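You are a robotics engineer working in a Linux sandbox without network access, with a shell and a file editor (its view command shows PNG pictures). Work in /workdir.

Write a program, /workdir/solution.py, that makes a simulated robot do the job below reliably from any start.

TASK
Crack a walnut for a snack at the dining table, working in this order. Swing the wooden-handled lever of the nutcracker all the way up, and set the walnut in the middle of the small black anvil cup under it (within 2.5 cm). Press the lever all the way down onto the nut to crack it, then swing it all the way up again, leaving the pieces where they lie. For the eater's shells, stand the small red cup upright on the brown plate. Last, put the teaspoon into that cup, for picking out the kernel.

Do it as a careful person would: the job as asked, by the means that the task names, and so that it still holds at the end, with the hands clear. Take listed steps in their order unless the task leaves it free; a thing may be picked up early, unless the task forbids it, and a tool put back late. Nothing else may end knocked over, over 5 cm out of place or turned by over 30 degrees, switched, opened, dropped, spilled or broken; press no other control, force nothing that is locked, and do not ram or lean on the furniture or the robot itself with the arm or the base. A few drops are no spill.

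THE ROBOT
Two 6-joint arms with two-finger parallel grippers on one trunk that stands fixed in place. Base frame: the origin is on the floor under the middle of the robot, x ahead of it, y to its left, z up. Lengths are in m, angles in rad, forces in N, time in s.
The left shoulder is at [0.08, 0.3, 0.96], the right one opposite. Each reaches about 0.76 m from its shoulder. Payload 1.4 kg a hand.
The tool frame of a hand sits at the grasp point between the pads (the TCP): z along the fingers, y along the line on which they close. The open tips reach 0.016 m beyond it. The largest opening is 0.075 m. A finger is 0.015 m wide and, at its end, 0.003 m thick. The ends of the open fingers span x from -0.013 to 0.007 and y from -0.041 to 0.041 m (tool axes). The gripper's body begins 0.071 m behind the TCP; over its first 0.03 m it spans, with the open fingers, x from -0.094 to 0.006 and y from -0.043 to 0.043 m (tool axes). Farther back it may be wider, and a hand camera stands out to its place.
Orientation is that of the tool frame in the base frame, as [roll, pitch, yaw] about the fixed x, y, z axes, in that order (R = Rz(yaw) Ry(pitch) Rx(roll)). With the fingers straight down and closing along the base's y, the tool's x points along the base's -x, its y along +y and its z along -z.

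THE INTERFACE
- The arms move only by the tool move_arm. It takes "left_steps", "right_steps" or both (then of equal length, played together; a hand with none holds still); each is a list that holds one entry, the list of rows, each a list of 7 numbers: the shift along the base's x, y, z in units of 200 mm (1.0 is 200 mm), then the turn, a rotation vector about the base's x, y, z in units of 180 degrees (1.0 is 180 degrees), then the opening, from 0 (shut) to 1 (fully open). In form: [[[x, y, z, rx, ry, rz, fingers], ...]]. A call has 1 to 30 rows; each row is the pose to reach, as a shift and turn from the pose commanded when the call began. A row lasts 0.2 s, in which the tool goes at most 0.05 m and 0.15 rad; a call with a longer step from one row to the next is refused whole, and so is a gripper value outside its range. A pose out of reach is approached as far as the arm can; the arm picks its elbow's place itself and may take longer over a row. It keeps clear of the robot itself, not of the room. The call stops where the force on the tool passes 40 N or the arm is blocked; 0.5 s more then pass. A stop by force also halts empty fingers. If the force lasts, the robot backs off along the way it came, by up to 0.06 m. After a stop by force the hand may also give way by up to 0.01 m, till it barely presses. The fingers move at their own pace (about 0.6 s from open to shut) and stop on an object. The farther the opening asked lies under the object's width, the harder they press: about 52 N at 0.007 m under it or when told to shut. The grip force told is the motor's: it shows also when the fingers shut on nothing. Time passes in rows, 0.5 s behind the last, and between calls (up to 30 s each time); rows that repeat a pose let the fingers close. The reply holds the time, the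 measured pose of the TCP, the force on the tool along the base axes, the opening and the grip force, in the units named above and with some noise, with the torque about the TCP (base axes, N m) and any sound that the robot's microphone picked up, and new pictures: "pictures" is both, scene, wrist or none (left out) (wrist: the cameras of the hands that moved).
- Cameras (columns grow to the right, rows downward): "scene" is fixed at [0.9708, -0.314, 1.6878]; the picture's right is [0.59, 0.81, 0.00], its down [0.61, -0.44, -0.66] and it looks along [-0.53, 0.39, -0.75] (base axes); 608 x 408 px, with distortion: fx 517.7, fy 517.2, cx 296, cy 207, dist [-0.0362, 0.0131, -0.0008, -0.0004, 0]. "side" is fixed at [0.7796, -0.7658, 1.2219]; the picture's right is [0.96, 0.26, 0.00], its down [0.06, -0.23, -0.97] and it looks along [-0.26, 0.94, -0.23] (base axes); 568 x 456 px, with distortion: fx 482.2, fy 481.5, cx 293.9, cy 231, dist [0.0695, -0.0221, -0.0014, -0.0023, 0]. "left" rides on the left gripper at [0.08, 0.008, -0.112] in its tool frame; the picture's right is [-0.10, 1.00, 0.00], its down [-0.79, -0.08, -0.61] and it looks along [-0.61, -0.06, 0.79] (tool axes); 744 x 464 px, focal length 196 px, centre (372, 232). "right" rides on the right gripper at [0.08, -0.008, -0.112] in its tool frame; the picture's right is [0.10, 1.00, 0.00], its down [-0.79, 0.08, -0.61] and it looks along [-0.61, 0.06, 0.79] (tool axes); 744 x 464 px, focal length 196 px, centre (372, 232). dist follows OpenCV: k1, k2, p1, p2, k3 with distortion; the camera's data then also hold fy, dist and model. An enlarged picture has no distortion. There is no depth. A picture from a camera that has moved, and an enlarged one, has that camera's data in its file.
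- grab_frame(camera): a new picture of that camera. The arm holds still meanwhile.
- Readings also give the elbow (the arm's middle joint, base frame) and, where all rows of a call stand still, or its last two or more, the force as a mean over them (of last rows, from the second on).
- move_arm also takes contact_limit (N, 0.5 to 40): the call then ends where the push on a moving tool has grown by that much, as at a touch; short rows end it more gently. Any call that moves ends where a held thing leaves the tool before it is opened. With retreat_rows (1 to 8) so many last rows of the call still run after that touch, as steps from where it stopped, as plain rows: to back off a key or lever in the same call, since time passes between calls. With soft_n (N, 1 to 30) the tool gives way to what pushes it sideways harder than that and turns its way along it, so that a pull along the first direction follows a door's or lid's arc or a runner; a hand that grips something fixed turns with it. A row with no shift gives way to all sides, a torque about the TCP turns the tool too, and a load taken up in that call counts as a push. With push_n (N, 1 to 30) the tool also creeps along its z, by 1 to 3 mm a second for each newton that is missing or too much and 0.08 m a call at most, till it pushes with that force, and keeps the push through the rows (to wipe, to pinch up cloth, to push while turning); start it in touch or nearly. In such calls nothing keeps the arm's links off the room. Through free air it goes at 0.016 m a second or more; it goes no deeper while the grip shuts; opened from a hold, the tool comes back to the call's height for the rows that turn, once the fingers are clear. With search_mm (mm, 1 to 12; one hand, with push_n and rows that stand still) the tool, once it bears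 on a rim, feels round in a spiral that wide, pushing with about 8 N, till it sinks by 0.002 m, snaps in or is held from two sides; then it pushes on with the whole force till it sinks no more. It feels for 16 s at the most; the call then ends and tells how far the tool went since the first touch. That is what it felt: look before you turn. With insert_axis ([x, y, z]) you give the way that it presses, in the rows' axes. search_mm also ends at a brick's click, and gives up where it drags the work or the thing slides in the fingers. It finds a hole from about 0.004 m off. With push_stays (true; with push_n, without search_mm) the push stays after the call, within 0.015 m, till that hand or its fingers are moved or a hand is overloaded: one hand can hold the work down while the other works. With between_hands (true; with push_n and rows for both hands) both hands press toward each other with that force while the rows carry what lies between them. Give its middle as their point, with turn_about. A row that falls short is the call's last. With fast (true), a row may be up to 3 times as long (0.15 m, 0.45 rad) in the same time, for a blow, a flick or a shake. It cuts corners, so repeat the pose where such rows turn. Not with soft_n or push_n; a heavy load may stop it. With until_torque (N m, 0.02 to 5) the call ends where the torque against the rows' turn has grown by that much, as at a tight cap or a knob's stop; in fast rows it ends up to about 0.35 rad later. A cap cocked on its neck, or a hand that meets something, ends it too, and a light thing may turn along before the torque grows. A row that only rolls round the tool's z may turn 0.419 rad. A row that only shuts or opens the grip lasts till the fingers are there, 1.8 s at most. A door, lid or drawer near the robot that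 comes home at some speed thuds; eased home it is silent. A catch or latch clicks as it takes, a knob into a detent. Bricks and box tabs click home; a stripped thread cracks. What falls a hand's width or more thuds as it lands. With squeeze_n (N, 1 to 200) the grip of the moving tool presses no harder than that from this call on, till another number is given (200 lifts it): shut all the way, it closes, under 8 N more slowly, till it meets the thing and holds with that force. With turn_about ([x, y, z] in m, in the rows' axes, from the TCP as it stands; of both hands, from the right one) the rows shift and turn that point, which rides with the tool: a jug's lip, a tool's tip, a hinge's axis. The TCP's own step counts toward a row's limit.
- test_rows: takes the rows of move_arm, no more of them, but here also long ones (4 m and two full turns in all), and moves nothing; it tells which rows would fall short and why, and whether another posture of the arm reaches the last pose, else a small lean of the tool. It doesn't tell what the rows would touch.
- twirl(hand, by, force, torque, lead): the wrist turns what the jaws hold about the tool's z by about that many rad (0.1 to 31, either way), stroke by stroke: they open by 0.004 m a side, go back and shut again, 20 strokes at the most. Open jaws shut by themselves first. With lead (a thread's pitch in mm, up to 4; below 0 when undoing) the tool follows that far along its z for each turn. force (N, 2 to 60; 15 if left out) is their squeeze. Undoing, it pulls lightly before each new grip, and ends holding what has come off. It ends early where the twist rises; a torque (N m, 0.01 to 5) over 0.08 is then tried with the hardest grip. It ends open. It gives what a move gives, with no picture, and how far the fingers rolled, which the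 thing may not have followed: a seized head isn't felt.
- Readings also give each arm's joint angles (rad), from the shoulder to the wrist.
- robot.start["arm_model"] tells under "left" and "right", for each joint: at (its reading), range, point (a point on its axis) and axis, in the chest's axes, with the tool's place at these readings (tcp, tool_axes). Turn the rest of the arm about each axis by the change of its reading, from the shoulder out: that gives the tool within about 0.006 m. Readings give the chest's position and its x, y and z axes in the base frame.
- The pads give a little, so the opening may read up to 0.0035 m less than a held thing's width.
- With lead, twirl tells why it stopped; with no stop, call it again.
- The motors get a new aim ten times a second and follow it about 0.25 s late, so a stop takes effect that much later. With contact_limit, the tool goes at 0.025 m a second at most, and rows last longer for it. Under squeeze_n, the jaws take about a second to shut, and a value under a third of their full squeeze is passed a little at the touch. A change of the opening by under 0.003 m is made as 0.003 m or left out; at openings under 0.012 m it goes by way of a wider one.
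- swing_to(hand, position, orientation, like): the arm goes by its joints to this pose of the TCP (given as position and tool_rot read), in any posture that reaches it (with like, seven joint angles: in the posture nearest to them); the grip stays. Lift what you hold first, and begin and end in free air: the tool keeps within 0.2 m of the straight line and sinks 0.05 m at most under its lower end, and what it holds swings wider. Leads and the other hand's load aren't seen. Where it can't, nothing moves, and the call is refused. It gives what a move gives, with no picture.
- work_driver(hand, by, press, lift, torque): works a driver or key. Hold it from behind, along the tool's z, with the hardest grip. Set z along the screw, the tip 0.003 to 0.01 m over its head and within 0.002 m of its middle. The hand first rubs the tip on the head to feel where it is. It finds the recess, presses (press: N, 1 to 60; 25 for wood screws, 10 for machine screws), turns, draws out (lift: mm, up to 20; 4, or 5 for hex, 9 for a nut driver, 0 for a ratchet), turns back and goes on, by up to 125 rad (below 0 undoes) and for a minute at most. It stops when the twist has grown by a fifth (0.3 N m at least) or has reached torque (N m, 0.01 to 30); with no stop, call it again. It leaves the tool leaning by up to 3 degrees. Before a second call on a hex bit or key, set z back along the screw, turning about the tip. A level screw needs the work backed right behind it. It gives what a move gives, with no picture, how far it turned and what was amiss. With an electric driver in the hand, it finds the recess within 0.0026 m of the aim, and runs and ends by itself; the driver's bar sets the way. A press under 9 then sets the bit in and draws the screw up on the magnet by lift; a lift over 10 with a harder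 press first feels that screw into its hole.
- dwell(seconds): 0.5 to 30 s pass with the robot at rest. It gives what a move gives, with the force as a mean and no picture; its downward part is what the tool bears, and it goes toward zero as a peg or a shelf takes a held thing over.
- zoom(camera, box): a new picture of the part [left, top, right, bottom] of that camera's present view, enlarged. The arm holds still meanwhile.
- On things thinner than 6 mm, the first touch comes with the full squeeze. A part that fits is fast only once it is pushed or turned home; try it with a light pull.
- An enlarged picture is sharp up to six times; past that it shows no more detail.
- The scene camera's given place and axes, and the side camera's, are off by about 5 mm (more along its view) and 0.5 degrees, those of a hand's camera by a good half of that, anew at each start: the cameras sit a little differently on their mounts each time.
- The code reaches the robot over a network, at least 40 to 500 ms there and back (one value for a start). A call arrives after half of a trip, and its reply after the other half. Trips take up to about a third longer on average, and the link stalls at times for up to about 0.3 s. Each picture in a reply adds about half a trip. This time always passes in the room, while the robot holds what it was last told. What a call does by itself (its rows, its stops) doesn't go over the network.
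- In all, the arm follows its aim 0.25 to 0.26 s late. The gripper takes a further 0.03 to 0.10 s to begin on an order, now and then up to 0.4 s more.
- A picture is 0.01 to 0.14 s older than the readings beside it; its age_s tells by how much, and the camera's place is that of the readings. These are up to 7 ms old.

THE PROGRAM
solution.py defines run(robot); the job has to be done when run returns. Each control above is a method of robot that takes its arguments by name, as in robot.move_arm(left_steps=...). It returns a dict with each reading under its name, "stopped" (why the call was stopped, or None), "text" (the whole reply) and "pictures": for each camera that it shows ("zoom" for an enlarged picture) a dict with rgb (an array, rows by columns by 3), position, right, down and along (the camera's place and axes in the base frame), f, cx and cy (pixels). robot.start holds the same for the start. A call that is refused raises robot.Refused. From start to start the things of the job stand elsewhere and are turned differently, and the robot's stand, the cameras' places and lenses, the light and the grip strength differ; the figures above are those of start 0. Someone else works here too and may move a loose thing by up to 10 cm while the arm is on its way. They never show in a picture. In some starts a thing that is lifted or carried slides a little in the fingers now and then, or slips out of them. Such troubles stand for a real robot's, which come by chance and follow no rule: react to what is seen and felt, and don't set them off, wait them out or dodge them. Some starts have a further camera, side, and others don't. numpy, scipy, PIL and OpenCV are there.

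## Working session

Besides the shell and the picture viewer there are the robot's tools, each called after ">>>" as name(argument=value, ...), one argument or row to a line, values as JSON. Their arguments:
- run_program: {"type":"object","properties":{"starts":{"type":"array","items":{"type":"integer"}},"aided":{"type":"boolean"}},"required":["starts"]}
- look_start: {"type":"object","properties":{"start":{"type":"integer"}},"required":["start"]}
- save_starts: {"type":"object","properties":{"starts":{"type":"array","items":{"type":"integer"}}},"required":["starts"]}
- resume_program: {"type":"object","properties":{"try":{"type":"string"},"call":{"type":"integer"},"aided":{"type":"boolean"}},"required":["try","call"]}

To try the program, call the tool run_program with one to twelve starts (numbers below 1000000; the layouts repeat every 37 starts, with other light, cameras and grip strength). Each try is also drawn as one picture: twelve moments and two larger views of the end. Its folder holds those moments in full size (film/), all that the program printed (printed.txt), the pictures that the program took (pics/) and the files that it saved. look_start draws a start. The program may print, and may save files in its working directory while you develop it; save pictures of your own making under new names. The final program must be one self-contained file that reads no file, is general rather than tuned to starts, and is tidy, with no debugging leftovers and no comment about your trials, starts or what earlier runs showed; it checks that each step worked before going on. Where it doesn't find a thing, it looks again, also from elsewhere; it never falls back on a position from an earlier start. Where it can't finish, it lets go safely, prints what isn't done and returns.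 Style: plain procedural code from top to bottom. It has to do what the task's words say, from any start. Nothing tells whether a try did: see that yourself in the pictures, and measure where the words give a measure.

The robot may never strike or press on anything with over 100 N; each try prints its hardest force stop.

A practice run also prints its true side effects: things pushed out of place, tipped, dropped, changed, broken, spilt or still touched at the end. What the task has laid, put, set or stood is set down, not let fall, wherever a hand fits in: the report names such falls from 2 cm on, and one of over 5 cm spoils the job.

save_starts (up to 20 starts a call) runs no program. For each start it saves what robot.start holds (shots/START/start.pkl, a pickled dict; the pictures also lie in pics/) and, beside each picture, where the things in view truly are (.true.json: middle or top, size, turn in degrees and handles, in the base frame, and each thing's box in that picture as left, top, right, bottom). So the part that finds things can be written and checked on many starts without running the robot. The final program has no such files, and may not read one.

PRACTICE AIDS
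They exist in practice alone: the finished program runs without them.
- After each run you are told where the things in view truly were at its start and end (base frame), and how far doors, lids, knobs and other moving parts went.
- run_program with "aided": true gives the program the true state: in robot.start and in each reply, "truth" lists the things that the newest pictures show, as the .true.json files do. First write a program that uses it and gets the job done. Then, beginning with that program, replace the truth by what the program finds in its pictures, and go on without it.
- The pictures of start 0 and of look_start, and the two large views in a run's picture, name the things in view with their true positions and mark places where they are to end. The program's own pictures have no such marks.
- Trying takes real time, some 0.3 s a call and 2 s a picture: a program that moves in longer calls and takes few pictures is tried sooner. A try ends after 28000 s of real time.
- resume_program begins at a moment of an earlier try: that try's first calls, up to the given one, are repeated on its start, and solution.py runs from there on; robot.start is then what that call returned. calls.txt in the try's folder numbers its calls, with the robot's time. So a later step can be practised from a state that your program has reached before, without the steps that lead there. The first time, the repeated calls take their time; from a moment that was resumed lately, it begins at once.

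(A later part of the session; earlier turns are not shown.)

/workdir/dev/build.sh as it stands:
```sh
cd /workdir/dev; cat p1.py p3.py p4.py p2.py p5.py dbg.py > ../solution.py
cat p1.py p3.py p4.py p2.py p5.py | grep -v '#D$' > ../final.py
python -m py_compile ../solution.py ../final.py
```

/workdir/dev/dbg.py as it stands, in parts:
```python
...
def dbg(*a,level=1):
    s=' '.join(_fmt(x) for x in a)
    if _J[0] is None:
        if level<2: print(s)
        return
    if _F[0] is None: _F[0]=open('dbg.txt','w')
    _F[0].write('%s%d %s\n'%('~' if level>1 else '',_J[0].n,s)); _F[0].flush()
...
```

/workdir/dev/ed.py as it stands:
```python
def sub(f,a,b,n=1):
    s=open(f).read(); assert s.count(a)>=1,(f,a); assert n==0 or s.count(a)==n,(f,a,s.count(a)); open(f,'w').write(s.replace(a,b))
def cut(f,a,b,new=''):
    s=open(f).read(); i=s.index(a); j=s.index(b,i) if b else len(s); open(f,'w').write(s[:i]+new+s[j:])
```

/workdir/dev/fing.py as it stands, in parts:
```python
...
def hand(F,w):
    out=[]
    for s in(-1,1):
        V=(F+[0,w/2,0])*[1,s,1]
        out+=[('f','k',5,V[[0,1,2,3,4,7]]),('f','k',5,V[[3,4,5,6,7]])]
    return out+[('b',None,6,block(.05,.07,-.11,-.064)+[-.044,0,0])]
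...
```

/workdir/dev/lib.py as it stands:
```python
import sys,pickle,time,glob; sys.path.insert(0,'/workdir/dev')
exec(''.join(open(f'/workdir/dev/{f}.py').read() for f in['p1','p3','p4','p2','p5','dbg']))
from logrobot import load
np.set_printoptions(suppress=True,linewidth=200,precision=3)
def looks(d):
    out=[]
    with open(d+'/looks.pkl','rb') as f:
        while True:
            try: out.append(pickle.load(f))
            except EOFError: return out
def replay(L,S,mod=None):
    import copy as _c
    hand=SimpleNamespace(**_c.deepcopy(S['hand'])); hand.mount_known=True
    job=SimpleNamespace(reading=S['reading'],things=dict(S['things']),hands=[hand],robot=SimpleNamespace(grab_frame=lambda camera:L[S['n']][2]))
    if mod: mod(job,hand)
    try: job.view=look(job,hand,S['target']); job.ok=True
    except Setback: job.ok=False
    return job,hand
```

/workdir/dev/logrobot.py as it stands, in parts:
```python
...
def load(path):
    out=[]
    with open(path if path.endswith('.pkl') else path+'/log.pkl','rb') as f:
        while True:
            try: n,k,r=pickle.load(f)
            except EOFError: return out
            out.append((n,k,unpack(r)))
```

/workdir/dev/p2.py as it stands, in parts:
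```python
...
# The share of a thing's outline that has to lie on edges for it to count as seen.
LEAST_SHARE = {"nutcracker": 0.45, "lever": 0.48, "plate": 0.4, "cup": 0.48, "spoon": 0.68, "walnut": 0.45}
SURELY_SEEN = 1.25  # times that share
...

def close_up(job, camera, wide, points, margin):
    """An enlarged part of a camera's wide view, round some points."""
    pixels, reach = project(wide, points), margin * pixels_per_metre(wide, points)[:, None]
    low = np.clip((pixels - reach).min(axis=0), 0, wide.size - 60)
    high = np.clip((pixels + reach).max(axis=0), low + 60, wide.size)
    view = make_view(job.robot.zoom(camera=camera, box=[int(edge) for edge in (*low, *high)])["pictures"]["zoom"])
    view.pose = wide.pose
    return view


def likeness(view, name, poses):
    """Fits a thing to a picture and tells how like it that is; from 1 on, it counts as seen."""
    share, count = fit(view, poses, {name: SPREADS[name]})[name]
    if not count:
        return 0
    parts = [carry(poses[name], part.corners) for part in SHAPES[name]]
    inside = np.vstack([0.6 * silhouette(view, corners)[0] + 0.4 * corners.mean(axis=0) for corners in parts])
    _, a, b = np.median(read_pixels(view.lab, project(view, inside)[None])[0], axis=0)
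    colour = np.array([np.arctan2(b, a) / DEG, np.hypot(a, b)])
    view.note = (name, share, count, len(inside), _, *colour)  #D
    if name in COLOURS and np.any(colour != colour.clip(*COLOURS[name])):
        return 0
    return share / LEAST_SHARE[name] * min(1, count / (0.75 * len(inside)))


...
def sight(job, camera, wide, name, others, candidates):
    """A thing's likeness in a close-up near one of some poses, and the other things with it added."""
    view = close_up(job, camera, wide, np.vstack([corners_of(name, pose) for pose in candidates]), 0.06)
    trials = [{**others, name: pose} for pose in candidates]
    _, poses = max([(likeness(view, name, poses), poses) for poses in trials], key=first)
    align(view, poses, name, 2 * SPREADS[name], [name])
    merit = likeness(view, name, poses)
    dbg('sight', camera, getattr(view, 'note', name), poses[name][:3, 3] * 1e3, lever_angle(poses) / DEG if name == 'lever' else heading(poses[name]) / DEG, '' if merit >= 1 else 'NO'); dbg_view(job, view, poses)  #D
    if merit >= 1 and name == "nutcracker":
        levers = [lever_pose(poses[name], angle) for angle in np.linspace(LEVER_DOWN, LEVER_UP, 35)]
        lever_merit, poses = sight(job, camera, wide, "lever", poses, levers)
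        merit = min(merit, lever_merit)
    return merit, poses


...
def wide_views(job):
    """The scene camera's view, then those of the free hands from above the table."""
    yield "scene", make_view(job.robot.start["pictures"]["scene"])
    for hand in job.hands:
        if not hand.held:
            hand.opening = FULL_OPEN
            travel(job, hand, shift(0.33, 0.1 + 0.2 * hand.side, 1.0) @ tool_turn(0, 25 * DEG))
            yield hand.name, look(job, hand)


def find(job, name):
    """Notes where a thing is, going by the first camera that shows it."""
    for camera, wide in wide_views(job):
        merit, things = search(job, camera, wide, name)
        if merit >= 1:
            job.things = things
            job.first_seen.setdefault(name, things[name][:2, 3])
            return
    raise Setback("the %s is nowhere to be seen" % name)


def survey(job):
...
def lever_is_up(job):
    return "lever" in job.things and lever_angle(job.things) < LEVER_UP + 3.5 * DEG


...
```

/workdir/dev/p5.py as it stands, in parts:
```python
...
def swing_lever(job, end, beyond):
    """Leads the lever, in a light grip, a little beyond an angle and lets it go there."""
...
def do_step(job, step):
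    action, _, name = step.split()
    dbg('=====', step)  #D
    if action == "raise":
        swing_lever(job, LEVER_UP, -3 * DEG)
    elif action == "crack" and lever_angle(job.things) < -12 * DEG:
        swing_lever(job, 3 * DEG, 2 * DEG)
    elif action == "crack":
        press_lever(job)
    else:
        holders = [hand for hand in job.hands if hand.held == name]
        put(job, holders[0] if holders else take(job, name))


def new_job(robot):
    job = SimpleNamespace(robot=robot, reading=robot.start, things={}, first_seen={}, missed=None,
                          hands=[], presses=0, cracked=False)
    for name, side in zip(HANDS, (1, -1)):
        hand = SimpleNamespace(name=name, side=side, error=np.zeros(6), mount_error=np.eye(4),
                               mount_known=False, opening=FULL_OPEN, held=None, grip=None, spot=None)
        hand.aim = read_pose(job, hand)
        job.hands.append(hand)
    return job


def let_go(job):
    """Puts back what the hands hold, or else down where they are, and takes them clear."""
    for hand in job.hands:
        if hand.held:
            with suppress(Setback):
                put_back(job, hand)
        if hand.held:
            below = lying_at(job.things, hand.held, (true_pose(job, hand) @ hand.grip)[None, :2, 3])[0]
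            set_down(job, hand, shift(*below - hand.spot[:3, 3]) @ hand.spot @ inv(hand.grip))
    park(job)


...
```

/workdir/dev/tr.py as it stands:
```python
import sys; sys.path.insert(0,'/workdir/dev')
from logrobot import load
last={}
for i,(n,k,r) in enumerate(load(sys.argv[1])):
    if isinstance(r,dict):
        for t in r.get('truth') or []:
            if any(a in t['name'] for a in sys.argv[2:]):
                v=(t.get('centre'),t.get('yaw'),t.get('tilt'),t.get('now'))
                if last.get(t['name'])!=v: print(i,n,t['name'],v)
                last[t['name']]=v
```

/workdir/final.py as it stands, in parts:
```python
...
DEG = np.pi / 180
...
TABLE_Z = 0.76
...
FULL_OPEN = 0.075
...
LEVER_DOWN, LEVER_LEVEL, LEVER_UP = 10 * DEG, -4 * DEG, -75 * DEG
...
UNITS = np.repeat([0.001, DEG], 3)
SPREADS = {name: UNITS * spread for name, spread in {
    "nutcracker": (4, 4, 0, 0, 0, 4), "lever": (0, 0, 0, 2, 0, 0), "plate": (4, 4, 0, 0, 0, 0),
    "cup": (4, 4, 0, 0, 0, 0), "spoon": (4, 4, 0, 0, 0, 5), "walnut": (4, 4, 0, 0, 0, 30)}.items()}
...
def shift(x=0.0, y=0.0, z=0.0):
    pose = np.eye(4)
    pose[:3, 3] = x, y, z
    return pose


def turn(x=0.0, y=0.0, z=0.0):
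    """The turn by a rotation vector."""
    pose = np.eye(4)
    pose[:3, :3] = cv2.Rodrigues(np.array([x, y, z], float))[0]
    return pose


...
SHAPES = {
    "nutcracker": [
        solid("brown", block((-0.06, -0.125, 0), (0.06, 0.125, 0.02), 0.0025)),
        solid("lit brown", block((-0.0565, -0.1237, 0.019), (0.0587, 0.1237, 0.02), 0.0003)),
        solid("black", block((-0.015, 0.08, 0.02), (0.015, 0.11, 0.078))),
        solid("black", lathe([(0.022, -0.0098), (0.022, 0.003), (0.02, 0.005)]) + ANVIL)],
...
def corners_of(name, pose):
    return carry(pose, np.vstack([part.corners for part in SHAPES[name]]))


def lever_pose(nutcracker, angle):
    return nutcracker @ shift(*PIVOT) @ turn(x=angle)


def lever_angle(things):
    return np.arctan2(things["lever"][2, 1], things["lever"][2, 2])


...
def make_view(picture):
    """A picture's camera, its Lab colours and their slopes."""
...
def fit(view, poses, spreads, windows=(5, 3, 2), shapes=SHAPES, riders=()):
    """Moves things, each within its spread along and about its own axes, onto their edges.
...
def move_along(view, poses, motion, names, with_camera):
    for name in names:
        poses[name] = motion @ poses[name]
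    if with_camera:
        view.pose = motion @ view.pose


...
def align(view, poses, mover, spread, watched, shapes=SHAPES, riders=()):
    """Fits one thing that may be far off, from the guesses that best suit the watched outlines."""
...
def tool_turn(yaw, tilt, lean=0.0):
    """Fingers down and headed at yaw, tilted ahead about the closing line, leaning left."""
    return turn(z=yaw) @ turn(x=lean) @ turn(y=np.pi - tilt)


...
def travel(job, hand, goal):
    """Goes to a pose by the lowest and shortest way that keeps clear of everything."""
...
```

```bash
cd /workdir/dev; cat > /tmp/e3.py <<'EOF'
import sys; sys.path.insert(0,'/workdir/dev')
from ed import *
sub('p2.py','''def likeness(view, name, poses):''','''def gauge_scene(job):
    """Moves the scene camera along its view until the nutcracker shows in its true size."""
    poses = {"camera": job.scene.pose, "nutcracker": job.things["nutcracker"]}
    view = close_up(job, "scene", job.scene, corners_of("nutcracker", poses["nutcracker"]), 0.02)
    shapes = {**SHAPES, "camera": []}
    align(view, poses, "camera", UNITS * (2, 2, 20, 0, 0, 0), ["nutcracker"], shapes, ["camera"])
    fit(view, poses, {"camera": UNITS * (0, 0, 20, 0, 0, 0), "nutcracker": SPREADS["nutcracker"]},
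        (5, 3, 2, 2), shapes, ["camera"])
    dbg('gauge', (inv(job.scene.pose) @ view.pose)[:3, 3] * 1e3)  #D
    job.scene.pose, job.scene_gauged = view.pose, True


def likeness(view, name, poses):''')
sub('p2.py','''    yield "scene", make_view(job.robot.start["pictures"]["scene"])
''','''    yield "scene", job.scene
''')
sub('p5.py','''                          hands=[], presses=0, cracked=False)
''','''                          scene=make_view(robot.start["pictures"]["scene"]), scene_gauged=False,
                          hands=[], raises=0, presses=0, cracked=False)
''')
EOF
python /tmp/e3.py
cat > lv2.py <<'EOF'
from lib import *
import re
LP=eval(sys.argv[1]); G=int(sys.argv[2])
SPREADS['lever']=UNITS*LP
for d in sorted(sum([glob.glob('/workdir/runs/'+a) for a in sys.argv[3:]],[])):
    L=load(d); T=[l for l in open(d+'/dbg.txt') if l[0]!='~']
    job=SimpleNamespace(scene=make_view(L[0][2]['pictures']['scene']),things={})
    out=[];done=set()
    for i,l in enumerate(T):
        m=re.match(r'(\d+) sight scene \(nutcracker,([\d.]+).*\[(\S+) (\S+) \S+\] (\S+)',l)
        if not m or 'NO' in l or abs(float(m[5]))>40 or '(lever' not in T[i+1]: continue
        n=int(m[1]); tr=[t for t in L[n+1][2]['truth'] if t['name']=='nutcracker lever']
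        if not tr: continue
        t=tr[0]['now']; k=round(t/5)
        if k in done: continue
        done.add(k)
        P=shift(float(m[3])/1e3,float(m[4])/1e3,TABLE_Z)@turn(z=float(m[5])*DEG)
        if G and not out:
            job.things={'nutcracker':P}; job.robot=SimpleNamespace(zoom=lambda **k:L[n][2]); p0=job.scene.pose
            _d=dbg; dbg=lambda *a,**k:None
            gauge_scene(job); out.append('g%+5.1f'%((inv(p0)@job.scene.pose)[2,3]*1e3))
        notes=[]; dbg=lambda *a,**k:notes.append(a[2])
        it=iter([L[n][2],L[n+1][2]]); job.robot=SimpleNamespace(zoom=lambda **k:next(it)); job.things={}
        merit,poses=sight(job,'scene',job.scene,'nutcracker',{},[P])
        out.append('| n%.2f l%.2f %5.1f e%+4.1f'%(notes[0][1],notes[-1][1],t,lever_angle(poses)/DEG-t) if 'lever' in poses else '| --')
    for l in T:
        m=re.match(r'(\d+) sight scene \(plate,([\d.]+).*\[(\S+) (\S+) \S+\] (\S+)',l)
        if m:
            notes=[]; job.robot=SimpleNamespace(zoom=lambda **k:L[int(m[1])][2])
            sight(job,'scene',job.scene,'plate',{},[shift(float(m[3])/1e3,float(m[4])/1e3,TABLE_Z)]); out.append('| plate %s>%.2f'%(m[2],notes[0][1])); break
    print(d[-11:],*out,flush=True)
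EOF
export OMP_NUM_THREADS=1 OPENBLAS_NUM_THREADS=1
(python lv2.py "(0,0,0,2,0,0)" 1 '028_start5[35]' '028_start60' '029_start69' '029_start72' > o1.txt &  python lv2.py "(2,0,0,2,0,1)" 1 '028_start5[35]' '028_start60' '029_start69' '029_start72' > o2.txt; wait); cat o1.txt o2.txt
```

```text
gauge [1.6 -0.9 -8.4]
sight scene (nutcracker,0.827,890,942,48.2,54.5,10.5) [594.1 -65.2 760.0] 0.392 
sight scene (lever,0.837,256,348,23,19.6,2.47) [593.4 29.8 834.0] 10.3 
gauge [1.6 -0.9 -8.4]
sight scene (nutcracker,0.827,890,942,48.2,54.5,10.5) [594.1 -65.2 760.0] 0.392 
sight scene (lever,0.84,256,348,22.9,18.8,2.38) [593.9 29.8 834.0] 10.4 Traceback (most recent call last):
  File "/workdir/dev/lv2.py", line 25, in <module>
    out.append('| n%.2f l%.2f %5.1f e%+4.1f'%(notes[0][1],notes[-1][1],t,lever_angle(poses)/DEG-t) if 'lever' in poses else '| --')
                                              ~~~~~^^^
IndexError: list index out of range
Traceback (most recent call last):
  File "/workdir/dev/lv2.py", line 25, in <module>
    out.append('| n%.2f l%.2f %5.1f e%+4.1f'%(notes[0][1],notes[-1][1],t,lever_angle(poses)/DEG-t) if 'lever' in poses else '| --')
                                              ~~~~~^^^
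IndexError: list index out of range
```

```bash
cd /workdir/dev; sed -i "1s/.*/exec(open('\/workdir\/dev\/lib.py').read())/" lv2.py
export OMP_NUM_THREADS=1 OPENBLAS_NUM_THREADS=1
(python lv2.py "(0,0,0,2,0,0)" 1 '028_start5[35]' '028_start60' '029_start69' '029_start72' > o1.txt &  python lv2.py "(2,0,0,2,0,1)" 1 '028_start5[35]' '028_start60' '029_start69' '029_start72' > o2.txt; wait); cat o1.txt; echo; cat o2.txt
```

```text
028_start53 g -8.4 | n0.83 l0.84  10.0 e+0.3 | n0.83 l0.67 -74.6 e+5.9 | n0.79 l0.89   4.7 e+0.4 | plate 0.854>0.99
028_start55 g-15.3 | n0.66 l0.84  10.0 e+0.1 | n0.73 l0.81 -74.8 e+0.1 | n0.64 l0.87   4.4 e+0.0 | plate 0.508>0.85
028_start60 g-17.9 | n0.79 l0.80  10.0 e+0.8 | n0.82 l0.95 -74.4 e+0.0 | n0.79 l0.86   4.8 e+0.8 | plate 0.501>0.96
029_start69 g-13.9 | n0.63 l0.88  10.0 e-0.0 | n0.74 l0.81 -75.0 e-0.2 | n0.64 l0.86   5.1 e-0.2 | plate 0.555>0.87
029_start72 g -0.5 | n0.87 l0.85  10.0 e+1.5 | n0.93 l0.50 -75.0 e+4.6 | plate 0.844>0.87

028_start53 g -8.4 | n0.83 l0.84  10.0 e+0.4 | n0.83 l0.89 -74.6 e+0.1 | n0.79 l0.88   4.7 e+0.3 | plate 0.854>0.99
028_start55 g-15.3 | n0.66 l0.88  10.0 e+1.0 | n0.73 l0.91 -74.8 e-0.6 | n0.64 l0.91   4.4 e+0.6 | plate 0.508>0.85
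028_start60 g-17.9 | n0.79 l0.88  10.0 e+0.1 | n0.82 l0.94 -74.4 e+0.1 | n0.79 l0.91   4.8 e+0.1 | plate 0.501>0.96
029_start69 g-13.9 | n0.63 l0.87  10.0 e+0.4 | n0.74 l0.91 -75.0 e-0.8 | n0.64 l0.87   5.1 e+0.3 | plate 0.555>0.87
029_start72 g -0.5 | n0.87 l0.86  10.0 e+1.7 | n0.93 l0.90 -75.0 e-0.1 | plate 0.844>0.87
```

```bash
cd /workdir/dev; cat > lv3.py <<'EOF'
exec(open('/workdir/dev/lib.py').read())
import re
for d in sorted(sum([glob.glob('/workdir/runs/'+a) for a in sys.argv[1:]],[])):
    L=load(d); T=[l for l in open(d+'/dbg.txt') if l[0]!='~']; out=[]
    W=make_view(L[0][2]['pictures']['scene'])
    for name in ('nutcracker','plate'):
      for l in T:
        m=re.match(r'(\d+) sight scene \(%s,([\d.]+).*\[(\S+) (\S+) \S+\] (\S+)'%name,l)
        if m:
            P=shift(float(m[3])/1e3,float(m[4])/1e3,TABLE_Z)@turn(z=float(m[5])*DEG)
            v=make_view(L[int(m[1])][2]['pictures']['zoom']); R=[]
            ray=P[:3,3]-W.pose[:3,3]; ray/=norm(ray)
            for g in np.arange(-0.04,0.041,0.01):
                v.pose=shift(*ray*g)@W.pose; poses={'camera':v.pose,name:P}
                s=fit(v,poses,{'camera':UNITS*(0,0,10,0,0,0),name:SPREADS[name]},(7,4,3,2),{**SHAPES,'camera':[]},['camera'])
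                R.append((s[name][0],(inv(W.pose)@v.pose)[2,3]*1e3))
            out.append('%s %s>%.2f g%+5.1f'%(name[:3],m[2],*max(R))); break
    print(d[-11:],*out,flush=True)
EOF
export OMP_NUM_THREADS=1 OPENBLAS_NUM_THREADS=1
(python lv3.py '028_*' > o1.txt &  python lv3.py '029_*' > o2.txt; wait); cat o1.txt o2.txt
```

```text
028_start42 nut 0.783>0.71 g -9.4 pla 0.984>0.99 g +2.1
028_start44 nut 0.738>0.77 g -0.2 pla 0.922>1.00 g -0.0
028_start52 nut 0.808>0.82 g-12.6 pla 0.994>0.99 g+10.3
028_start53 nut 0.871>0.88 g -9.1 pla 0.854>1.00 g -9.2
028_start54 nut 0.818>0.66 g+12.8 pla 0.697>0.99 g+16.8
028_start55 nut 0.592>0.66 g -9.8 pla 0.508>1.00 g-21.0
028_start56 nut 0.784>0.80 g-17.1 pla 0.768>0.98 g-13.5
028_start57 nut 0.832>0.73 g -5.1 pla 0.988>0.99 g +5.6
028_start58 nut 0.833>0.76 g +3.3 pla 0.997>1.00 g -0.3
028_start59 nut 0.695>0.70 g+11.8 pla 0.959>0.98 g +8.5
028_start60 nut 0.56>0.79 g-16.7 pla 0.501>0.99 g-29.6
028_start61 nut 0.715>0.71 g-10.5 pla 0.997>1.00 g -6.0
029_start62 nut 0.786>0.85 g -7.7 pla 0.558>0.99 g-13.9
029_start63 nut 0.809>0.87 g +9.8 pla 0.806>0.97 g-17.0
029_start64 nut 0.678>0.67 g +9.3 pla 0.901>0.99 g +5.9
029_start65 nut 0.755>0.78 g +1.0 pla 1>1.00 g +6.2
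029_start66 nut 0.748>0.82 g -0.3 pla 0.994>0.99 g -5.5
029_start67 nut 0.627>0.72 g+12.5 pla 0.587>1.00 g+13.9
029_start68 nut 0.71>0.71 g +8.2 pla 0.991>1.00 g -4.8
029_start69 nut 0.546>0.63 g-13.1 pla 0.555>0.97 g-22.9
029_start70 nut 0.678>0.76 g +3.9 pla 0.59>0.99 g -6.7
029_start71 nut 0.671>0.67 g +8.6 pla 0.983>1.00 g +4.2
029_start72 nut 0.869>0.87 g -3.7 pla 0.844>1.00 g -4.7
029_start73 nut 0.647>0.77 g+19.1 pla 0.781>0.99 g +4.1
```

```bash
cd /workdir/dev; cat > /tmp/e4.py <<'EOF'
import sys; sys.path.insert(0,'/workdir/dev')
from ed import *
cut('p2.py','def gauge_scene(job):','def likeness(')
sub('p2.py','''

def close_up(''','''# As SPREADS, from afar: the camera's own error puts the lever aside and the plate nearer or farther.
FAR_SPREADS = {**SPREADS, "lever": UNITS * (2, 0, 0, 2, 0, 1), "plate": UNITS * (6, 6, 12, 0, 0, 0)}


def close_up(''')
sub('p2.py','{name: SPREADS[name]}','{name: FAR_SPREADS[name]}')
sub('p2.py','2 * SPREADS[name]','2 * FAR_SPREADS[name]')
sub('p2.py','''        merit = min(merit, lever_merit)
''','''        poses["lever"] = lever_pose(poses[name], lever_angle(poses))
        merit = min(merit, lever_merit)
''')
sub('p2.py','''        if merit >= 1:
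            job.things = things
''','''        if merit >= 1:
            if name == "plate":  # its size tells how far away the camera truly is
                along = wide.pose[:3, 2] / wide.pose[2, 2]
                dbg('gauge', (TABLE_Z - things[name][2, 3]) * 1e3)  #D
                move_along(wide, things, shift(*along * (TABLE_Z - things[name][2, 3])), [name], True)
            job.things = things
''')
sub('p2.py','''    for hand in job.hands:
        if not hand.held:
            hand.opening = FULL_OPEN
            travel(job, hand, shift(0.33, 0.1 + 0.2 * hand.side, 1.0) @ tool_turn(0, 25 * DEG))
''','''    for yaw, hand in itertools.product((0, -25 * DEG), job.hands):
        if not hand.held:
            hand.opening = FULL_OPEN
            travel(job, hand, shift(0.33, 0.1 + 0.2 * hand.side, 1.0) @ tool_turn(yaw * hand.side, 25 * DEG))
''')
sub('p2.py','"nutcracker": 0.45, "lever": 0.48, "plate": 0.4,','"nutcracker": 0.4, "lever": 0.45, "plate": 0.55,')
sub('p2.py','''    return "lever" in job.things and lever_angle(job.things) < LEVER_UP + 3.5 * DEG
''','''    """Whether the lever shows at its upper stop; the more often it was led there, the more leeway."""
    return "lever" in job.things and lever_angle(job.things) < LEVER_UP + (1 + 2.5 * min(job.raises, 3)) * DEG
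''')
sub('p5.py',' scene_gauged=False,','')
sub('p5.py','''        swing_lever(job, LEVER_UP, -3 * DEG)
''','''        swing_lever(job, LEVER_UP, -3 * DEG)
        job.raises += 1
''')
sub('p5.py','''        swing_lever(job, 3 * DEG, 2 * DEG)
''','''        job.raises = 0
        swing_lever(job, 3 * DEG, 2 * DEG)
''')
EOF
python /tmp/e4.py; sh build.sh
cat > lv2.py <<'EOF'
exec(open('/workdir/dev/lib.py').read())
import re
for d in sorted(sum([glob.glob('/workdir/runs/'+a) for a in sys.argv[1:]],[])):
    L=load(d); T=[l for l in open(d+'/dbg.txt') if l[0]!='~']
    job=SimpleNamespace(scene=make_view(L[0][2]['pictures']['scene']),things={})
    out=[];done=set(); g=0
    dbg=lambda *a,**k:notes.append(a[2])
    for i,l in enumerate(T):
        m=re.match(r'(\d+) sight scene \(plate,([\d.]+).*\[(\S+) (\S+) \S+\] (\S+)',l)
        if m and g<2:
            g+=1
            notes=[]; job.robot=SimpleNamespace(zoom=lambda **k:L[int(m[1])][2])
            _,th=sight(job,'scene',job.scene,'plate',{},[shift(float(m[3])/1e3,float(m[4])/1e3,TABLE_Z)]); dz=TABLE_Z-th['plate'][2,3]
            move_along(job.scene,th,shift(*job.scene.pose[:3,2]/job.scene.pose[2,2]*dz),['plate'],True)
            out.append('| p%.2f %+5.1f'%(notes[0][1],dz*1e3))
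        m=re.match(r'(\d+) sight scene \(nutcracker,([\d.]+).*\[(\S+) (\S+) \S+\] (\S+)',l)
        if not m or 'NO' in l or abs(float(m[5]))>40 or '(lever' not in T[i+1]: continue
        n=int(m[1]); tr=[t for t in L[n+1][2]['truth'] if t['name']=='nutcracker lever']
        if not tr: continue
        t=tr[0]['now']; k=round(t/5)
        if k in done: continue
        done.add(k)
        P=shift(float(m[3])/1e3,float(m[4])/1e3,TABLE_Z)@turn(z=float(m[5])*DEG)
        notes=[]
        it=iter([L[n][2],L[n+1][2]]); job.robot=SimpleNamespace(zoom=lambda **k:next(it)); job.things={}
        merit,poses=sight(job,'scene',job.scene,'nutcracker',{},[P])
        out.append('| n%.2f l%.2f %3.0f e%+4.1f'%(notes[0][1],notes[-1][1],t,lever_angle(poses)/DEG-t) if 'lever' in poses else '| --')
    print(d[-2:],*out,flush=True)
EOF
export OMP_NUM_THREADS=1 OPENBLAS_NUM_THREADS=1
(python lv2.py '028_*' > o1.txt &  python lv2.py '029_*' > o2.txt; wait); cat o1.txt o2.txt; python tr.py ../runs/027_start40 dish | head
```

```text
42 | n0.54 l0.90  10 e+0.5 | p0.99  +0.6 | n0.56 l0.94 -75 e+1.1 | p0.99  -0.2 | n0.53 l0.89   5 e+0.4
44 | n0.74 l0.87  10 e+0.7 | p1.00  +4.4 | n0.77 l0.88 -75 e+0.0 | p0.98  -0.3 | n0.71 l0.76   2 e-0.5
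52 | n0.81 l0.89  10 e+0.5 | p0.99  -1.4 | n0.80 l0.93 -75 e+0.7 | p0.99  +0.1 | n0.75 l0.89   5 e+0.8
53 | n0.77 l0.83  10 e+0.4 | p0.99  +6.0 | n0.85 l0.88 -75 e-0.0 | p0.99  -0.1 | n0.78 l0.88   5 e+0.4
54 | n0.59 l0.92  10 e-0.1 | p0.99 -10.7 | n0.71 l0.94 -75 e+0.1 | p1.00  +0.2 | n0.69 l0.92   5 e+0.4
55 | n0.55 l0.90  10 e-1.6 | p0.99 +15.4 | p0.96  -0.6 | n0.70 l0.92 -75 e-0.9 | n0.62 l0.92   4 e+1.2
56 | n0.81 l0.85  10 e+0.4 | p0.98  +8.2 | n0.70 l0.91 -74 e+0.0 | p0.95  +0.1 | n0.69 l0.89   5 e-1.0
57 | n0.68 l0.87  10 e+0.5 | p1.00  +0.1 | n0.73 l0.93 -75 e+0.0 | p1.00  +0.1 | n0.68 l0.90   4 e-0.0
58 | n0.73 l0.89  10 e+1.6 | p1.00  -0.1 | n0.80 l0.91 -75 e+0.7 | p1.00  +0.2 | n0.73 l0.90   4 e+1.4
59 | n0.59 l0.89  10 e-2.0 | p0.97  -1.8 | n0.63 l0.92 -75 e-0.6 | p0.97  +0.1 | n0.58 l0.78   5 e-0.1
60 | n0.51 l0.87  10 e+1.9 | p0.98 +17.3 | n0.78 l0.93 -74 e+0.2 | p0.99  -0.2 | n0.78 l0.91   5 e-0.2
61 | n0.62 l0.88  10 e+0.6 | p1.00  +1.2 | n0.69 l0.91 -75 e+0.2 | p1.00  +0.0 | n0.64 l0.88   5 e+0.5
62 | n0.79 l0.88  10 e-1.7 | p0.96 +13.7 | n0.86 l0.79 -75 e-0.8 | p0.83  +0.8 | n0.80 l0.84   5 e+1.8
63 | n0.81 l0.81  10 e+0.7 | p0.95  +7.1 | n0.90 l0.90 -75 e-0.9 | p0.95  +0.1 | n0.84 l0.77   5 e+0.6
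64 | n0.68 l0.86  10 e+0.2 | p0.99  -4.2 | n0.61 l0.91 -75 e+0.1 | p0.99  -0.0 | n0.58 l0.91   5 e+0.4
65 | n0.76 l0.88  10 e+0.3 | p1.00  -0.7 | n0.69 l0.92 -75 e+0.1 | p1.00  +0.0 | n0.70 l0.91   5 e+0.4
66 | n0.75 l0.90  10 e-0.3 | p0.99  -1.4 | n0.80 l0.88 -75 e-0.2 | p1.00  -0.0 | n0.76 l0.86   5 e-0.2
67 | n0.62 l0.92  10 e-1.8 | p1.00 -10.7 | n0.77 l0.92 -75 e-0.3 | p0.99  +0.2 | n0.72 l0.92   5 e+0.1
68 | n0.71 l0.91  10 e-0.1 | p0.99  -1.3 | n0.75 l0.90 -75 e+0.0 | p0.99  -0.0 | n0.72 l0.94   5 e+0.0
69 | n0.55 l0.90  10 e-2.6 | p0.92 +17.2 | n0.65 l0.92 -75 e-1.1 | p0.92  -0.2 | n0.58 l0.86   5 e+1.0
70 | n0.68 l0.88  10 e+0.4 | p0.98  +8.2 | n0.88 l0.94 -75 e-0.9 | p0.95  -0.1 | n0.79 l0.89   5 e+0.9
71 | n0.67 l0.80  10 e+0.7 | p1.00  -4.9 | n0.69 l0.91 -75 e+0.4 | p1.00  +0.1 | n0.63 l0.89   5 e+1.6
72 | n0.87 l0.86  10 e+1.8 | p1.00  +5.7 | n0.86 l0.91 -75 e-0.5
73 | n0.65 l0.85  10 e-0.9 | p0.99  -5.6 | n0.82 l0.95 -75 e+0.4 | p0.98  +0.0 | n0.73 l0.88   5 e+0.2
0 start nut dish ([0.654, 0.224, 0.772], 3.0, 0, None)
```

```bash
cd /workdir/dev; python - <<'EOF'
import sys; sys.path.insert(0,'/workdir/dev')
from ed import *
sub('p2.py','"nutcracker": 0.4, "lever": 0.45, "plate": 0.55,','"nutcracker": 0.35, "lever": 0.52, "plate": 0.6,')
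EOF
sh build.sh
```

```text
(no output)
```

>>> run_program(
  starts=[72,53,74,75,76,77,78,79,80,81,82,83],
  aided=true,
)

```text
start 72: the program ran to its end; ended at 427 s after 204 calls; force stops 1, the hardest at 45 N; side effects: none; picture: runs/030_start72/film.png
truly, at the start (base frame, m): nutcracker lever middle [0.6, -0.09, 0.803], turned to 10.0 degrees (shut -75.0, open 10.0); walnut middle [0.457, -0.064, 0.775], turned -10.0 degrees; nutcracker anvil top [0.6, 0.032, 0.79], turned 90.0 degrees; custard cup middle [0.49, 0.254, 0.783], turned 129.0 degrees; nut dish middle [0.704, 0.256, 0.772], turned -6.0 degrees; teaspoon middle [0.446, 0.054, 0.762], turned 96.0 degrees; beeswax candle middle [0.7, 0.42, 0.797], turned 90.0 degrees; lever nutcracker middle [0.6, -0.015, 0.799], turned 0.0 degrees; beeswax candle middle [0.77, 0.48, 0.797], turned 90.0 degrees
truly, at the end (base frame, m): nutcracker lever middle [0.609, 0.03, 1.001], turned to -75.0 degrees (shut -75.0, open 10.0); walnut middle [-20.251, 42.196, -99.985], turned 52.0 degrees; nutcracker anvil top [0.609, 0.028, 0.79], turned 97.0 degrees; custard cup middle [0.697, 0.256, 0.788], turned 159.0 degrees; nut dish middle [0.704, 0.256, 0.772], turned -5.0 degrees; teaspoon middle [0.725, 0.257, 0.804], turned 178.0 degrees
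truly, parts that move: nutcracker lever turns from -75 (shut) to 10 (open) degrees: 10 at the start, -75 to 10 on the way, -75 at the end
Setback: the cup is not where it was seen before
The job is done.

start 53: the program ran to its end; ended at 522 s after 213 calls; force stops 1, the hardest at 42 N; side effects: nut dish was pushed out of place; picture: runs/030_start53/film.png
truly, at the start (base frame, m): nutcracker lever middle [0.6, -0.14, 0.803], turned to 10.0 degrees (shut -75.0, open 10.0); walnut middle [0.446, -0.093, 0.775], turned -92.0 degrees; nutcracker anvil top [0.6, -0.018, 0.79], turned 90.0 degrees; custard cup middle [0.478, 0.297, 0.783], turned -178.0 degrees; nut dish middle [0.679, 0.208, 0.772], turned -102.0 degrees; teaspoon middle [0.443, 0.029, 0.762], turned 57.0 degrees; beeswax candle middle [0.7, 0.37, 0.797], turned 90.0 degrees; lever nutcracker middle [0.6, -0.065, 0.799], turned 0.0 degrees; beeswax candle middle [0.77, 0.43, 0.797], turned 90.0 degrees
truly, at the end (base frame, m): nutcracker lever middle [0.606, -0.018, 1.001], turned to -75.0 degrees (shut -75.0, open 10.0); walnut middle [-20.252, 42.145, -99.985], turned -90.0 degrees; nutcracker anvil top [0.606, -0.02, 0.79], turned 94.0 degrees; custard cup middle [0.474, 0.291, 0.783], turned -155.0 degrees; nut dish middle [0.782, 0.175, 0.772], turned -94.0 degrees; teaspoon middle [0.443, 0.029, 0.762], turned 57.0 degrees
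truly, parts that move: nutcracker lever turns from -75 (shut) to 10 (open) degrees: 10 at the start, -75 to 10 on the way, -75 at the end
Setback: the plate is not where it was seen before
Setback: the left hand met something on its way
Setback: the cup cannot be brought to its place in this grip
Setback: no hand can take the cup to its place
Setback: no hand can take the cup to its place
Setback: no hand can take the cup to its place
Setback: no hand can take the cup to its place
Setback: no hand can take the cup to its place
Setback: no hand can take the cup to its place
Not done: place the cup, place the spoon

start 74: the program ran to its end; ended at 410 s after 181 calls; force stops 1, the hardest at 44 N; side effects: none; picture: runs/030_start74/film.png
truly, at the start (base frame, m): nutcracker lever middle [0.6, -0.09, 0.803], turned to 10.0 degrees (shut -75.0, open 10.0); walnut middle [0.464, -0.155, 0.775], turned 51.0 degrees; nutcracker anvil top [0.6, 0.032, 0.79], turned 90.0 degrees; custard cup middle [0.47, 0.329, 0.783], turned 138.0 degrees; nut dish middle [0.686, 0.263, 0.772], turned -2.0 degrees; teaspoon middle [0.486, 0.122, 0.762], turned -100.0 degrees; beeswax candle middle [0.7, 0.42, 0.797], turned 90.0 degrees; lever nutcracker middle [0.6, -0.015, 0.799], turned 0.0 degrees; beeswax candle middle [0.77, 0.48, 0.797], turned 90.0 degrees
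truly, at the end (base frame, m): nutcracker lever middle [0.608, 0.032, 1.001], turned to -75.0 degrees (shut -75.0, open 10.0); walnut middle [-20.249, 42.196, -99.985], turned 70.0 degrees; nutcracker anvil top [0.608, 0.029, 0.79], turned 96.0 degrees; custard cup middle [0.688, 0.264, 0.788], turned 143.0 degrees; nut dish middle [0.686, 0.263, 0.772], turned -2.0 degrees; teaspoon middle [0.714, 0.265, 0.802], turned -174.0 degrees
truly, parts that move: nutcracker lever turns from -75 (shut) to 10 (open) degrees: 10 at the start, -75 to 10 on the way, -75 at the end
The job is done.

start 75: the program ran to its end; ended at 446 s after 204 calls; force stops 1, the hardest at 40 N; side effects: none; picture: runs/030_start75/film.png
truly, at the start (base frame, m): nutcracker lever middle [0.6, -0.14, 0.803], turned to 10.0 degrees (shut -75.0, open 10.0); walnut middle [0.504, -0.076, 0.775], turned 144.0 degrees; nutcracker anvil top [0.6, -0.018, 0.79], turned 90.0 degrees; custard cup middle [0.496, 0.214, 0.783], turned 119.0 degrees; nut dish middle [0.707, 0.219, 0.772], turned -83.0 degrees; teaspoon middle [0.454, 0.028, 0.762], turned -127.0 degrees; beeswax candle middle [0.7, 0.37, 0.797], turned 90.0 degrees; lever nutcracker middle [0.6, -0.065, 0.799], turned 0.0 degrees; beeswax candle middle [0.77, 0.43, 0.797], turned 90.0 degrees
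truly, at the end (base frame, m): nutcracker lever middle [0.607, -0.02, 1.001], turned to -75.0 degrees (shut -75.0, open 10.0); walnut middle [-20.248, 42.147, -99.985], turned 94.0 degrees; nutcracker anvil top [0.607, -0.023, 0.79], turned 95.0 degrees; custard cup middle [0.701, 0.22, 0.788], turned 118.0 degrees; nut dish middle [0.707, 0.219, 0.772], turned -83.0 degrees; teaspoon middle [0.729, 0.218, 0.804], turned 177.0 degrees; wooden spoon middle [-0.135, 0.7, 0.918], turned 90.0 degrees
truly, parts that move: nutcracker lever turns from -75 (shut) to 10 (open) degrees: 10 at the start, -75 to 10 on the way, -75 at the end
Setback: the walnut is not where it was seen before
The job is done.

start 76: the program ran to its end; ended at 372 s after 180 calls; force stops 1, the hardest at 42 N; side effects: none; picture: runs/030_start76/film.png
truly, at the start (base frame, m): nutcracker lever middle [0.6, -0.14, 0.803], turned to 10.0 degrees (shut -75.0, open 10.0); walnut middle [0.485, -0.032, 0.775], turned -14.0 degrees; nutcracker anvil top [0.6, -0.018, 0.79], turned 90.0 degrees; custard cup middle [0.475, 0.304, 0.783], turned -123.0 degrees; nut dish middle [0.65, 0.19, 0.772], turned 90.0 degrees; teaspoon middle [0.455, 0.111, 0.762], turned 149.0 degrees; beeswax candle middle [0.7, 0.37, 0.797], turned 90.0 degrees; lever nutcracker middle [0.6, -0.065, 0.799], turned 0.0 degrees; beeswax candle middle [0.77, 0.43, 0.797], turned 90.0 degrees
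truly, at the end (base frame, m): nutcracker lever middle [0.602, -0.016, 1.001], turned to -75.0 degrees (shut -75.0, open 10.0); walnut middle [-20.252, 42.146, -99.985], turned 37.0 degrees; nutcracker anvil top [0.602, -0.019, 0.79], turned 92.0 degrees; custard cup middle [0.65, 0.191, 0.788], turned -136.0 degrees; nut dish middle [0.65, 0.19, 0.772], turned 90.0 degrees; teaspoon middle [0.677, 0.187, 0.804], turned 166.0 degrees; wooden spoon middle [-0.135, 0.7, 0.918], turned 90.0 degrees
truly, parts that move: nutcracker lever turns from -75 (shut) to 10 (open) degrees: 10 at the start, -75 to 10 on the way, -75 at the end
The job is done.

start 77: the program ran to its end; ended at 368 s after 194 calls; force stops 1, the hardest at 40 N; side effects: none; picture: runs/030_start77/film.png
truly, at the start (base frame, m): nutcracker lever middle [0.6, -0.14, 0.803], turned to 10.0 degrees (shut -75.0, open 10.0); walnut middle [0.455, -0.188, 0.775], turned 13.0 degrees; nutcracker anvil top [0.6, -0.018, 0.79], turned 90.0 degrees; custard cup middle [0.455, 0.244, 0.783], turned 128.0 degrees; nut dish middle [0.654, 0.224, 0.772], turned 3.0 degrees; teaspoon middle [0.461, 0.017, 0.762], turned -127.0 degrees; beeswax candle middle [0.7, 0.37, 0.797], turned 90.0 degrees; lever nutcracker middle [0.6, -0.065, 0.799], turned 0.0 degrees; beeswax candle middle [0.77, 0.43, 0.797], turned 90.0 degrees
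truly, at the end (base frame, m): nutcracker lever middle [0.603, -0.017, 1.001], turned to -75.0 degrees (shut -75.0, open 10.0); walnut middle [-20.248, 42.147, -99.985], turned 92.0 degrees; nutcracker anvil top [0.603, -0.019, 0.79], turned 92.0 degrees; custard cup middle [0.656, 0.224, 0.788], turned 142.0 degrees; nut dish middle [0.654, 0.224, 0.772], turned 3.0 degrees; teaspoon middle [0.683, 0.217, 0.804], turned 163.0 degrees
truly, parts that move: nutcracker lever turns from -75 (shut) to 10 (open) degrees: 10 at the start, -75 to 10 on the way, -75 at the end
Setback: the cup is not where it was seen before
The job is done.

start 78: the program ran to its end; ended at 547 s after 217 calls; force stops 1, the hardest at 44 N; side effects: none; picture: runs/030_start78/film.png
truly, at the start (base frame, m): nutcracker lever middle [0.55, -0.14, 0.803], turned to 10.0 degrees (shut -75.0, open 10.0); walnut middle [0.392, -0.154, 0.775], turned -85.0 degrees; nutcracker anvil top [0.55, -0.018, 0.79], turned 90.0 degrees; custard cup middle [0.42, 0.24, 0.783], turned -108.0 degrees; nut dish middle [0.638, 0.186, 0.772], turned -91.0 degrees; teaspoon middle [0.398, 0.033, 0.762], turned -51.0 degrees; beeswax candle middle [0.65, 0.37, 0.797], turned 90.0 degrees; lever nutcracker middle [0.55, -0.065, 0.799], turned 0.0 degrees; beeswax candle middle [0.72, 0.43, 0.797], turned 90.0 degrees
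truly, at the end (base frame, m): nutcracker lever middle [0.562, -0.021, 1.001], turned to -75.0 degrees (shut -75.0, open 10.0); walnut middle [-20.301, 42.145, -99.985], turned -73.0 degrees; nutcracker anvil top [0.562, -0.024, 0.79], turned 98.0 degrees; custard cup middle [0.638, 0.184, 0.788], turned -95.0 degrees; nut dish middle [0.638, 0.186, 0.772], turned -91.0 degrees; teaspoon middle [0.624, 0.16, 0.804], turned 61.0 degrees
truly, parts that move: nutcracker lever turns from -75 (shut) to 10 (open) degrees: 10 at the start, -75 to 10 on the way, -75 at the end
The job is done.

start 79: the program ran to its end; ended at 1953 s after 910 calls; force stops 1, the hardest at 43 N; side effects: tea spoon on the floor; nutcracker was pushed out of place; picture: runs/030_start79/film.png
truly, at the start (base frame, m): nutcracker lever middle [0.6, -0.14, 0.803], turned to 10.0 degrees (shut -75.0, open 10.0); walnut middle [0.454, -0.019, 0.775], turned -105.0 degrees; nutcracker anvil top [0.6, -0.018, 0.79], turned 90.0 degrees; custard cup middle [0.46, 0.334, 0.783], turned 131.0 degrees; nut dish middle [0.676, 0.211, 0.772], turned -105.0 degrees; teaspoon middle [0.509, -0.041, 0.762], turned 91.0 degrees; beeswax candle middle [0.7, 0.37, 0.797], turned 90.0 degrees; lever nutcracker middle [0.6, -0.065, 0.799], turned 0.0 degrees; beeswax candle middle [0.77, 0.43, 0.797], turned 90.0 degrees
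truly, at the end (base frame, m): nutcracker lever middle [0.66, 0.036, 1.001], turned to -75.0 degrees (shut -75.0, open 10.0); walnut middle [-20.253, 42.146, -99.985], turned -110.0 degrees; nutcracker anvil top [0.659, 0.033, 0.79], turned 75.0 degrees; custard cup middle [0.68, 0.212, 0.788], turned 131.0 degrees; nut dish middle [0.677, 0.213, 0.772], turned -105.0 degrees; teaspoon middle [0.657, 0.588, 0.003], turned -163.0 degrees
truly, parts that move: nutcracker lever turns from -75 (shut) to 10 (open) degrees: 10 at the start, -75 to 10 on the way, -75 at the end
Setback: the spoon cannot be brought to its place in this grip
Setback: the spoon slipped out
Setback: the fingers missed the spoon
Setback: stopped in row 3 (left hand): the held thing left the tool; the commanded pose is now the measured one
Setback: the spoon is nowhere to be seen
Setback: the spoon is nowhere to be seen
Setback: the spoon is nowhere to be seen
Setback: the spoon is nowhere to be seen
Setback: the spoon is nowhere to be seen
Setback: the spoon is nowhere to be seen
Not done: place the spoon

start 80: the program ran to its end; ended at 392 s after 179 calls; force stops 1, the hardest at 43 N; side effects: none; picture: runs/030_start80/film.png
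truly, at the start (base frame, m): nutcracker lever middle [0.55, 0.01, 0.803], turned to 10.0 degrees (shut -75.0, open 10.0); walnut middle [0.367, 0.212, 0.775], turned -93.0 degrees; nutcracker anvil top [0.55, 0.132, 0.79], turned 90.0 degrees; custard cup middle [0.414, 0.38, 0.783], turned 156.0 degrees; nut dish middle [0.6, 0.34, 0.772], turned 90.0 degrees; teaspoon middle [0.448, 0.212, 0.762], turned -89.0 degrees; lever nutcracker middle [0.55, 0.085, 0.799], turned 0.0 degrees; beeswax candle middle [0.65, 0.52, 0.797], turned 90.0 degrees; beeswax candle middle [0.72, 0.58, 0.797], turned 90.0 degrees
truly, at the end (base frame, m): nutcracker lever middle [0.55, 0.132, 1.0], turned to -74.0 degrees (shut -75.0, open 10.0); walnut middle [-20.304, 42.297, -99.985], turned -114.0 degrees; nutcracker anvil top [0.55, 0.132, 0.79], turned 90.0 degrees; custard cup middle [0.598, 0.34, 0.788], turned 160.0 degrees; nut dish middle [0.6, 0.34, 0.772], turned 90.0 degrees; teaspoon middle [0.629, 0.341, 0.805], turned -179.0 degrees
truly, parts that move: nutcracker lever turns from -75 (shut) to 10 (open) degrees: 10 at the start, -74.5 to 10 on the way, -74 at the end
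The job is done.

start 81: the program ran to its end; ended at 391 s after 205 calls; force stops 1, the hardest at 45 N; side effects: none; picture: runs/030_start81/film.png
truly, at the start (base frame, m): nutcracker lever middle [0.5, 0.16, 0.803], turned to 10.0 degrees (shut -75.0, open 10.0); walnut middle [0.322, 0.191, 0.775], turned -19.0 degrees; nutcracker anvil top [0.5, 0.282, 0.79], turned 90.0 degrees; custard cup middle [0.369, 0.49, 0.783], turned 139.0 degrees; nut dish middle [0.604, 0.507, 0.772], turned -93.0 degrees; teaspoon middle [0.358, 0.344, 0.762], turned 52.0 degrees; lever nutcracker middle [0.5, 0.235, 0.799], turned 0.0 degrees; beeswax candle middle [0.6, 0.67, 0.797], turned 90.0 degrees
truly, at the end (base frame, m): nutcracker lever middle [0.5, 0.285, 1.001], turned to -75.0 degrees (shut -75.0, open 10.0); walnut middle [-20.348, 42.446, -99.985], turned 85.0 degrees; nutcracker anvil top [0.5, 0.282, 0.79], turned 90.0 degrees; custard cup middle [0.601, 0.51, 0.788], turned 139.0 degrees; nut dish middle [0.604, 0.507, 0.772], turned -93.0 degrees; teaspoon middle [0.582, 0.53, 0.803], turned -48.0 degrees; lever nutcracker middle [0.501, 0.235, 0.799], turned 0.0 degrees
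truly, parts that move: nutcracker lever turns from -75 (shut) to 10 (open) degrees: 10 at the start, -75 to 10 on the way, -75 at the end
The job is done.

start 82: the program ran to its end; ended at 817 s after 329 calls; force stops 1, the hardest at 42 N; side effects: none; picture: runs/030_start82/film.png
truly, at the start (base frame, m): nutcracker lever middle [0.6, -0.09, 0.803], turned to 10.0 degrees (shut -75.0, open 10.0); walnut middle [0.497, -0.076, 0.775], turned 169.0 degrees; nutcracker anvil top [0.6, 0.032, 0.79], turned 90.0 degrees; custard cup middle [0.486, 0.221, 0.783], turned -7.0 degrees; nut dish middle [0.664, 0.256, 0.772], turned 4.0 degrees; teaspoon middle [0.49, 0.057, 0.762], turned 81.0 degrees; beeswax candle middle [0.7, 0.42, 0.797], turned 90.0 degrees; lever nutcracker middle [0.6, -0.015, 0.799], turned 0.0 degrees; beeswax candle middle [0.77, 0.48, 0.797], turned 90.0 degrees
truly, at the end (base frame, m): nutcracker lever middle [0.603, 0.033, 1.001], turned to -75.0 degrees (shut -75.0, open 10.0); walnut middle [-20.254, 42.198, -99.985], turned -137.0 degrees; nutcracker anvil top [0.603, 0.03, 0.79], turned 92.0 degrees; custard cup middle [0.662, 0.256, 0.788], turned -2.0 degrees; nut dish middle [0.664, 0.256, 0.772], turned 4.0 degrees; teaspoon middle [0.688, 0.255, 0.809], turned 177.0 degrees
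truly, parts that move: nutcracker lever turns from -75 (shut) to 10 (open) degrees: 10 at the start, -75 to 10 on the way, -75 at the end
Setback: the spoon is not where it was seen before
Setback: the spoon is not where it was seen before
Setback: the spoon is not where it was seen before
Setback: the spoon is not where it was seen before
Setback: the spoon is not where it was seen before
Setback: the spoon is not where it was seen before
Not done: place the spoon

start 83: the program ran to its end; ended at 409 s after 225 calls; force stops 1, the hardest at 43 N; side effects: none; picture: runs/030_start83/film.png
truly, at the start (base frame, m): nutcracker lever middle [0.6, -0.14, 0.803], turned to 10.0 degrees (shut -75.0, open 10.0); walnut middle [0.46, -0.167, 0.775], turned 113.0 degrees; nutcracker anvil top [0.6, -0.018, 0.79], turned 90.0 degrees; custard cup middle [0.446, 0.327, 0.783], turned -134.0 degrees; nut dish middle [0.641, 0.226, 0.772], turned -177.0 degrees; teaspoon middle [0.441, 0.038, 0.762], turned 77.0 degrees; beeswax candle middle [0.7, 0.37, 0.797], turned 90.0 degrees; lever nutcracker middle [0.6, -0.065, 0.799], turned 0.0 degrees; beeswax candle middle [0.77, 0.43, 0.797], turned 90.0 degrees
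truly, at the end (base frame, m): nutcracker lever middle [0.609, -0.019, 1.001], turned to -75.0 degrees (shut -75.0, open 10.0); walnut middle [-20.248, 42.147, -99.985], turned 94.0 degrees; nutcracker anvil top [0.609, -0.021, 0.79], turned 97.0 degrees; custard cup middle [0.645, 0.226, 0.788], turned -137.0 degrees; nut dish middle [0.641, 0.226, 0.772], turned -177.0 degrees; teaspoon middle [0.674, 0.23, 0.804], turned 179.0 degrees
truly, parts that move: nutcracker lever turns from -75 (shut) to 10 (open) degrees: 10 at the start, -75 to 10 on the way, -75 at the end
The job is done.
```

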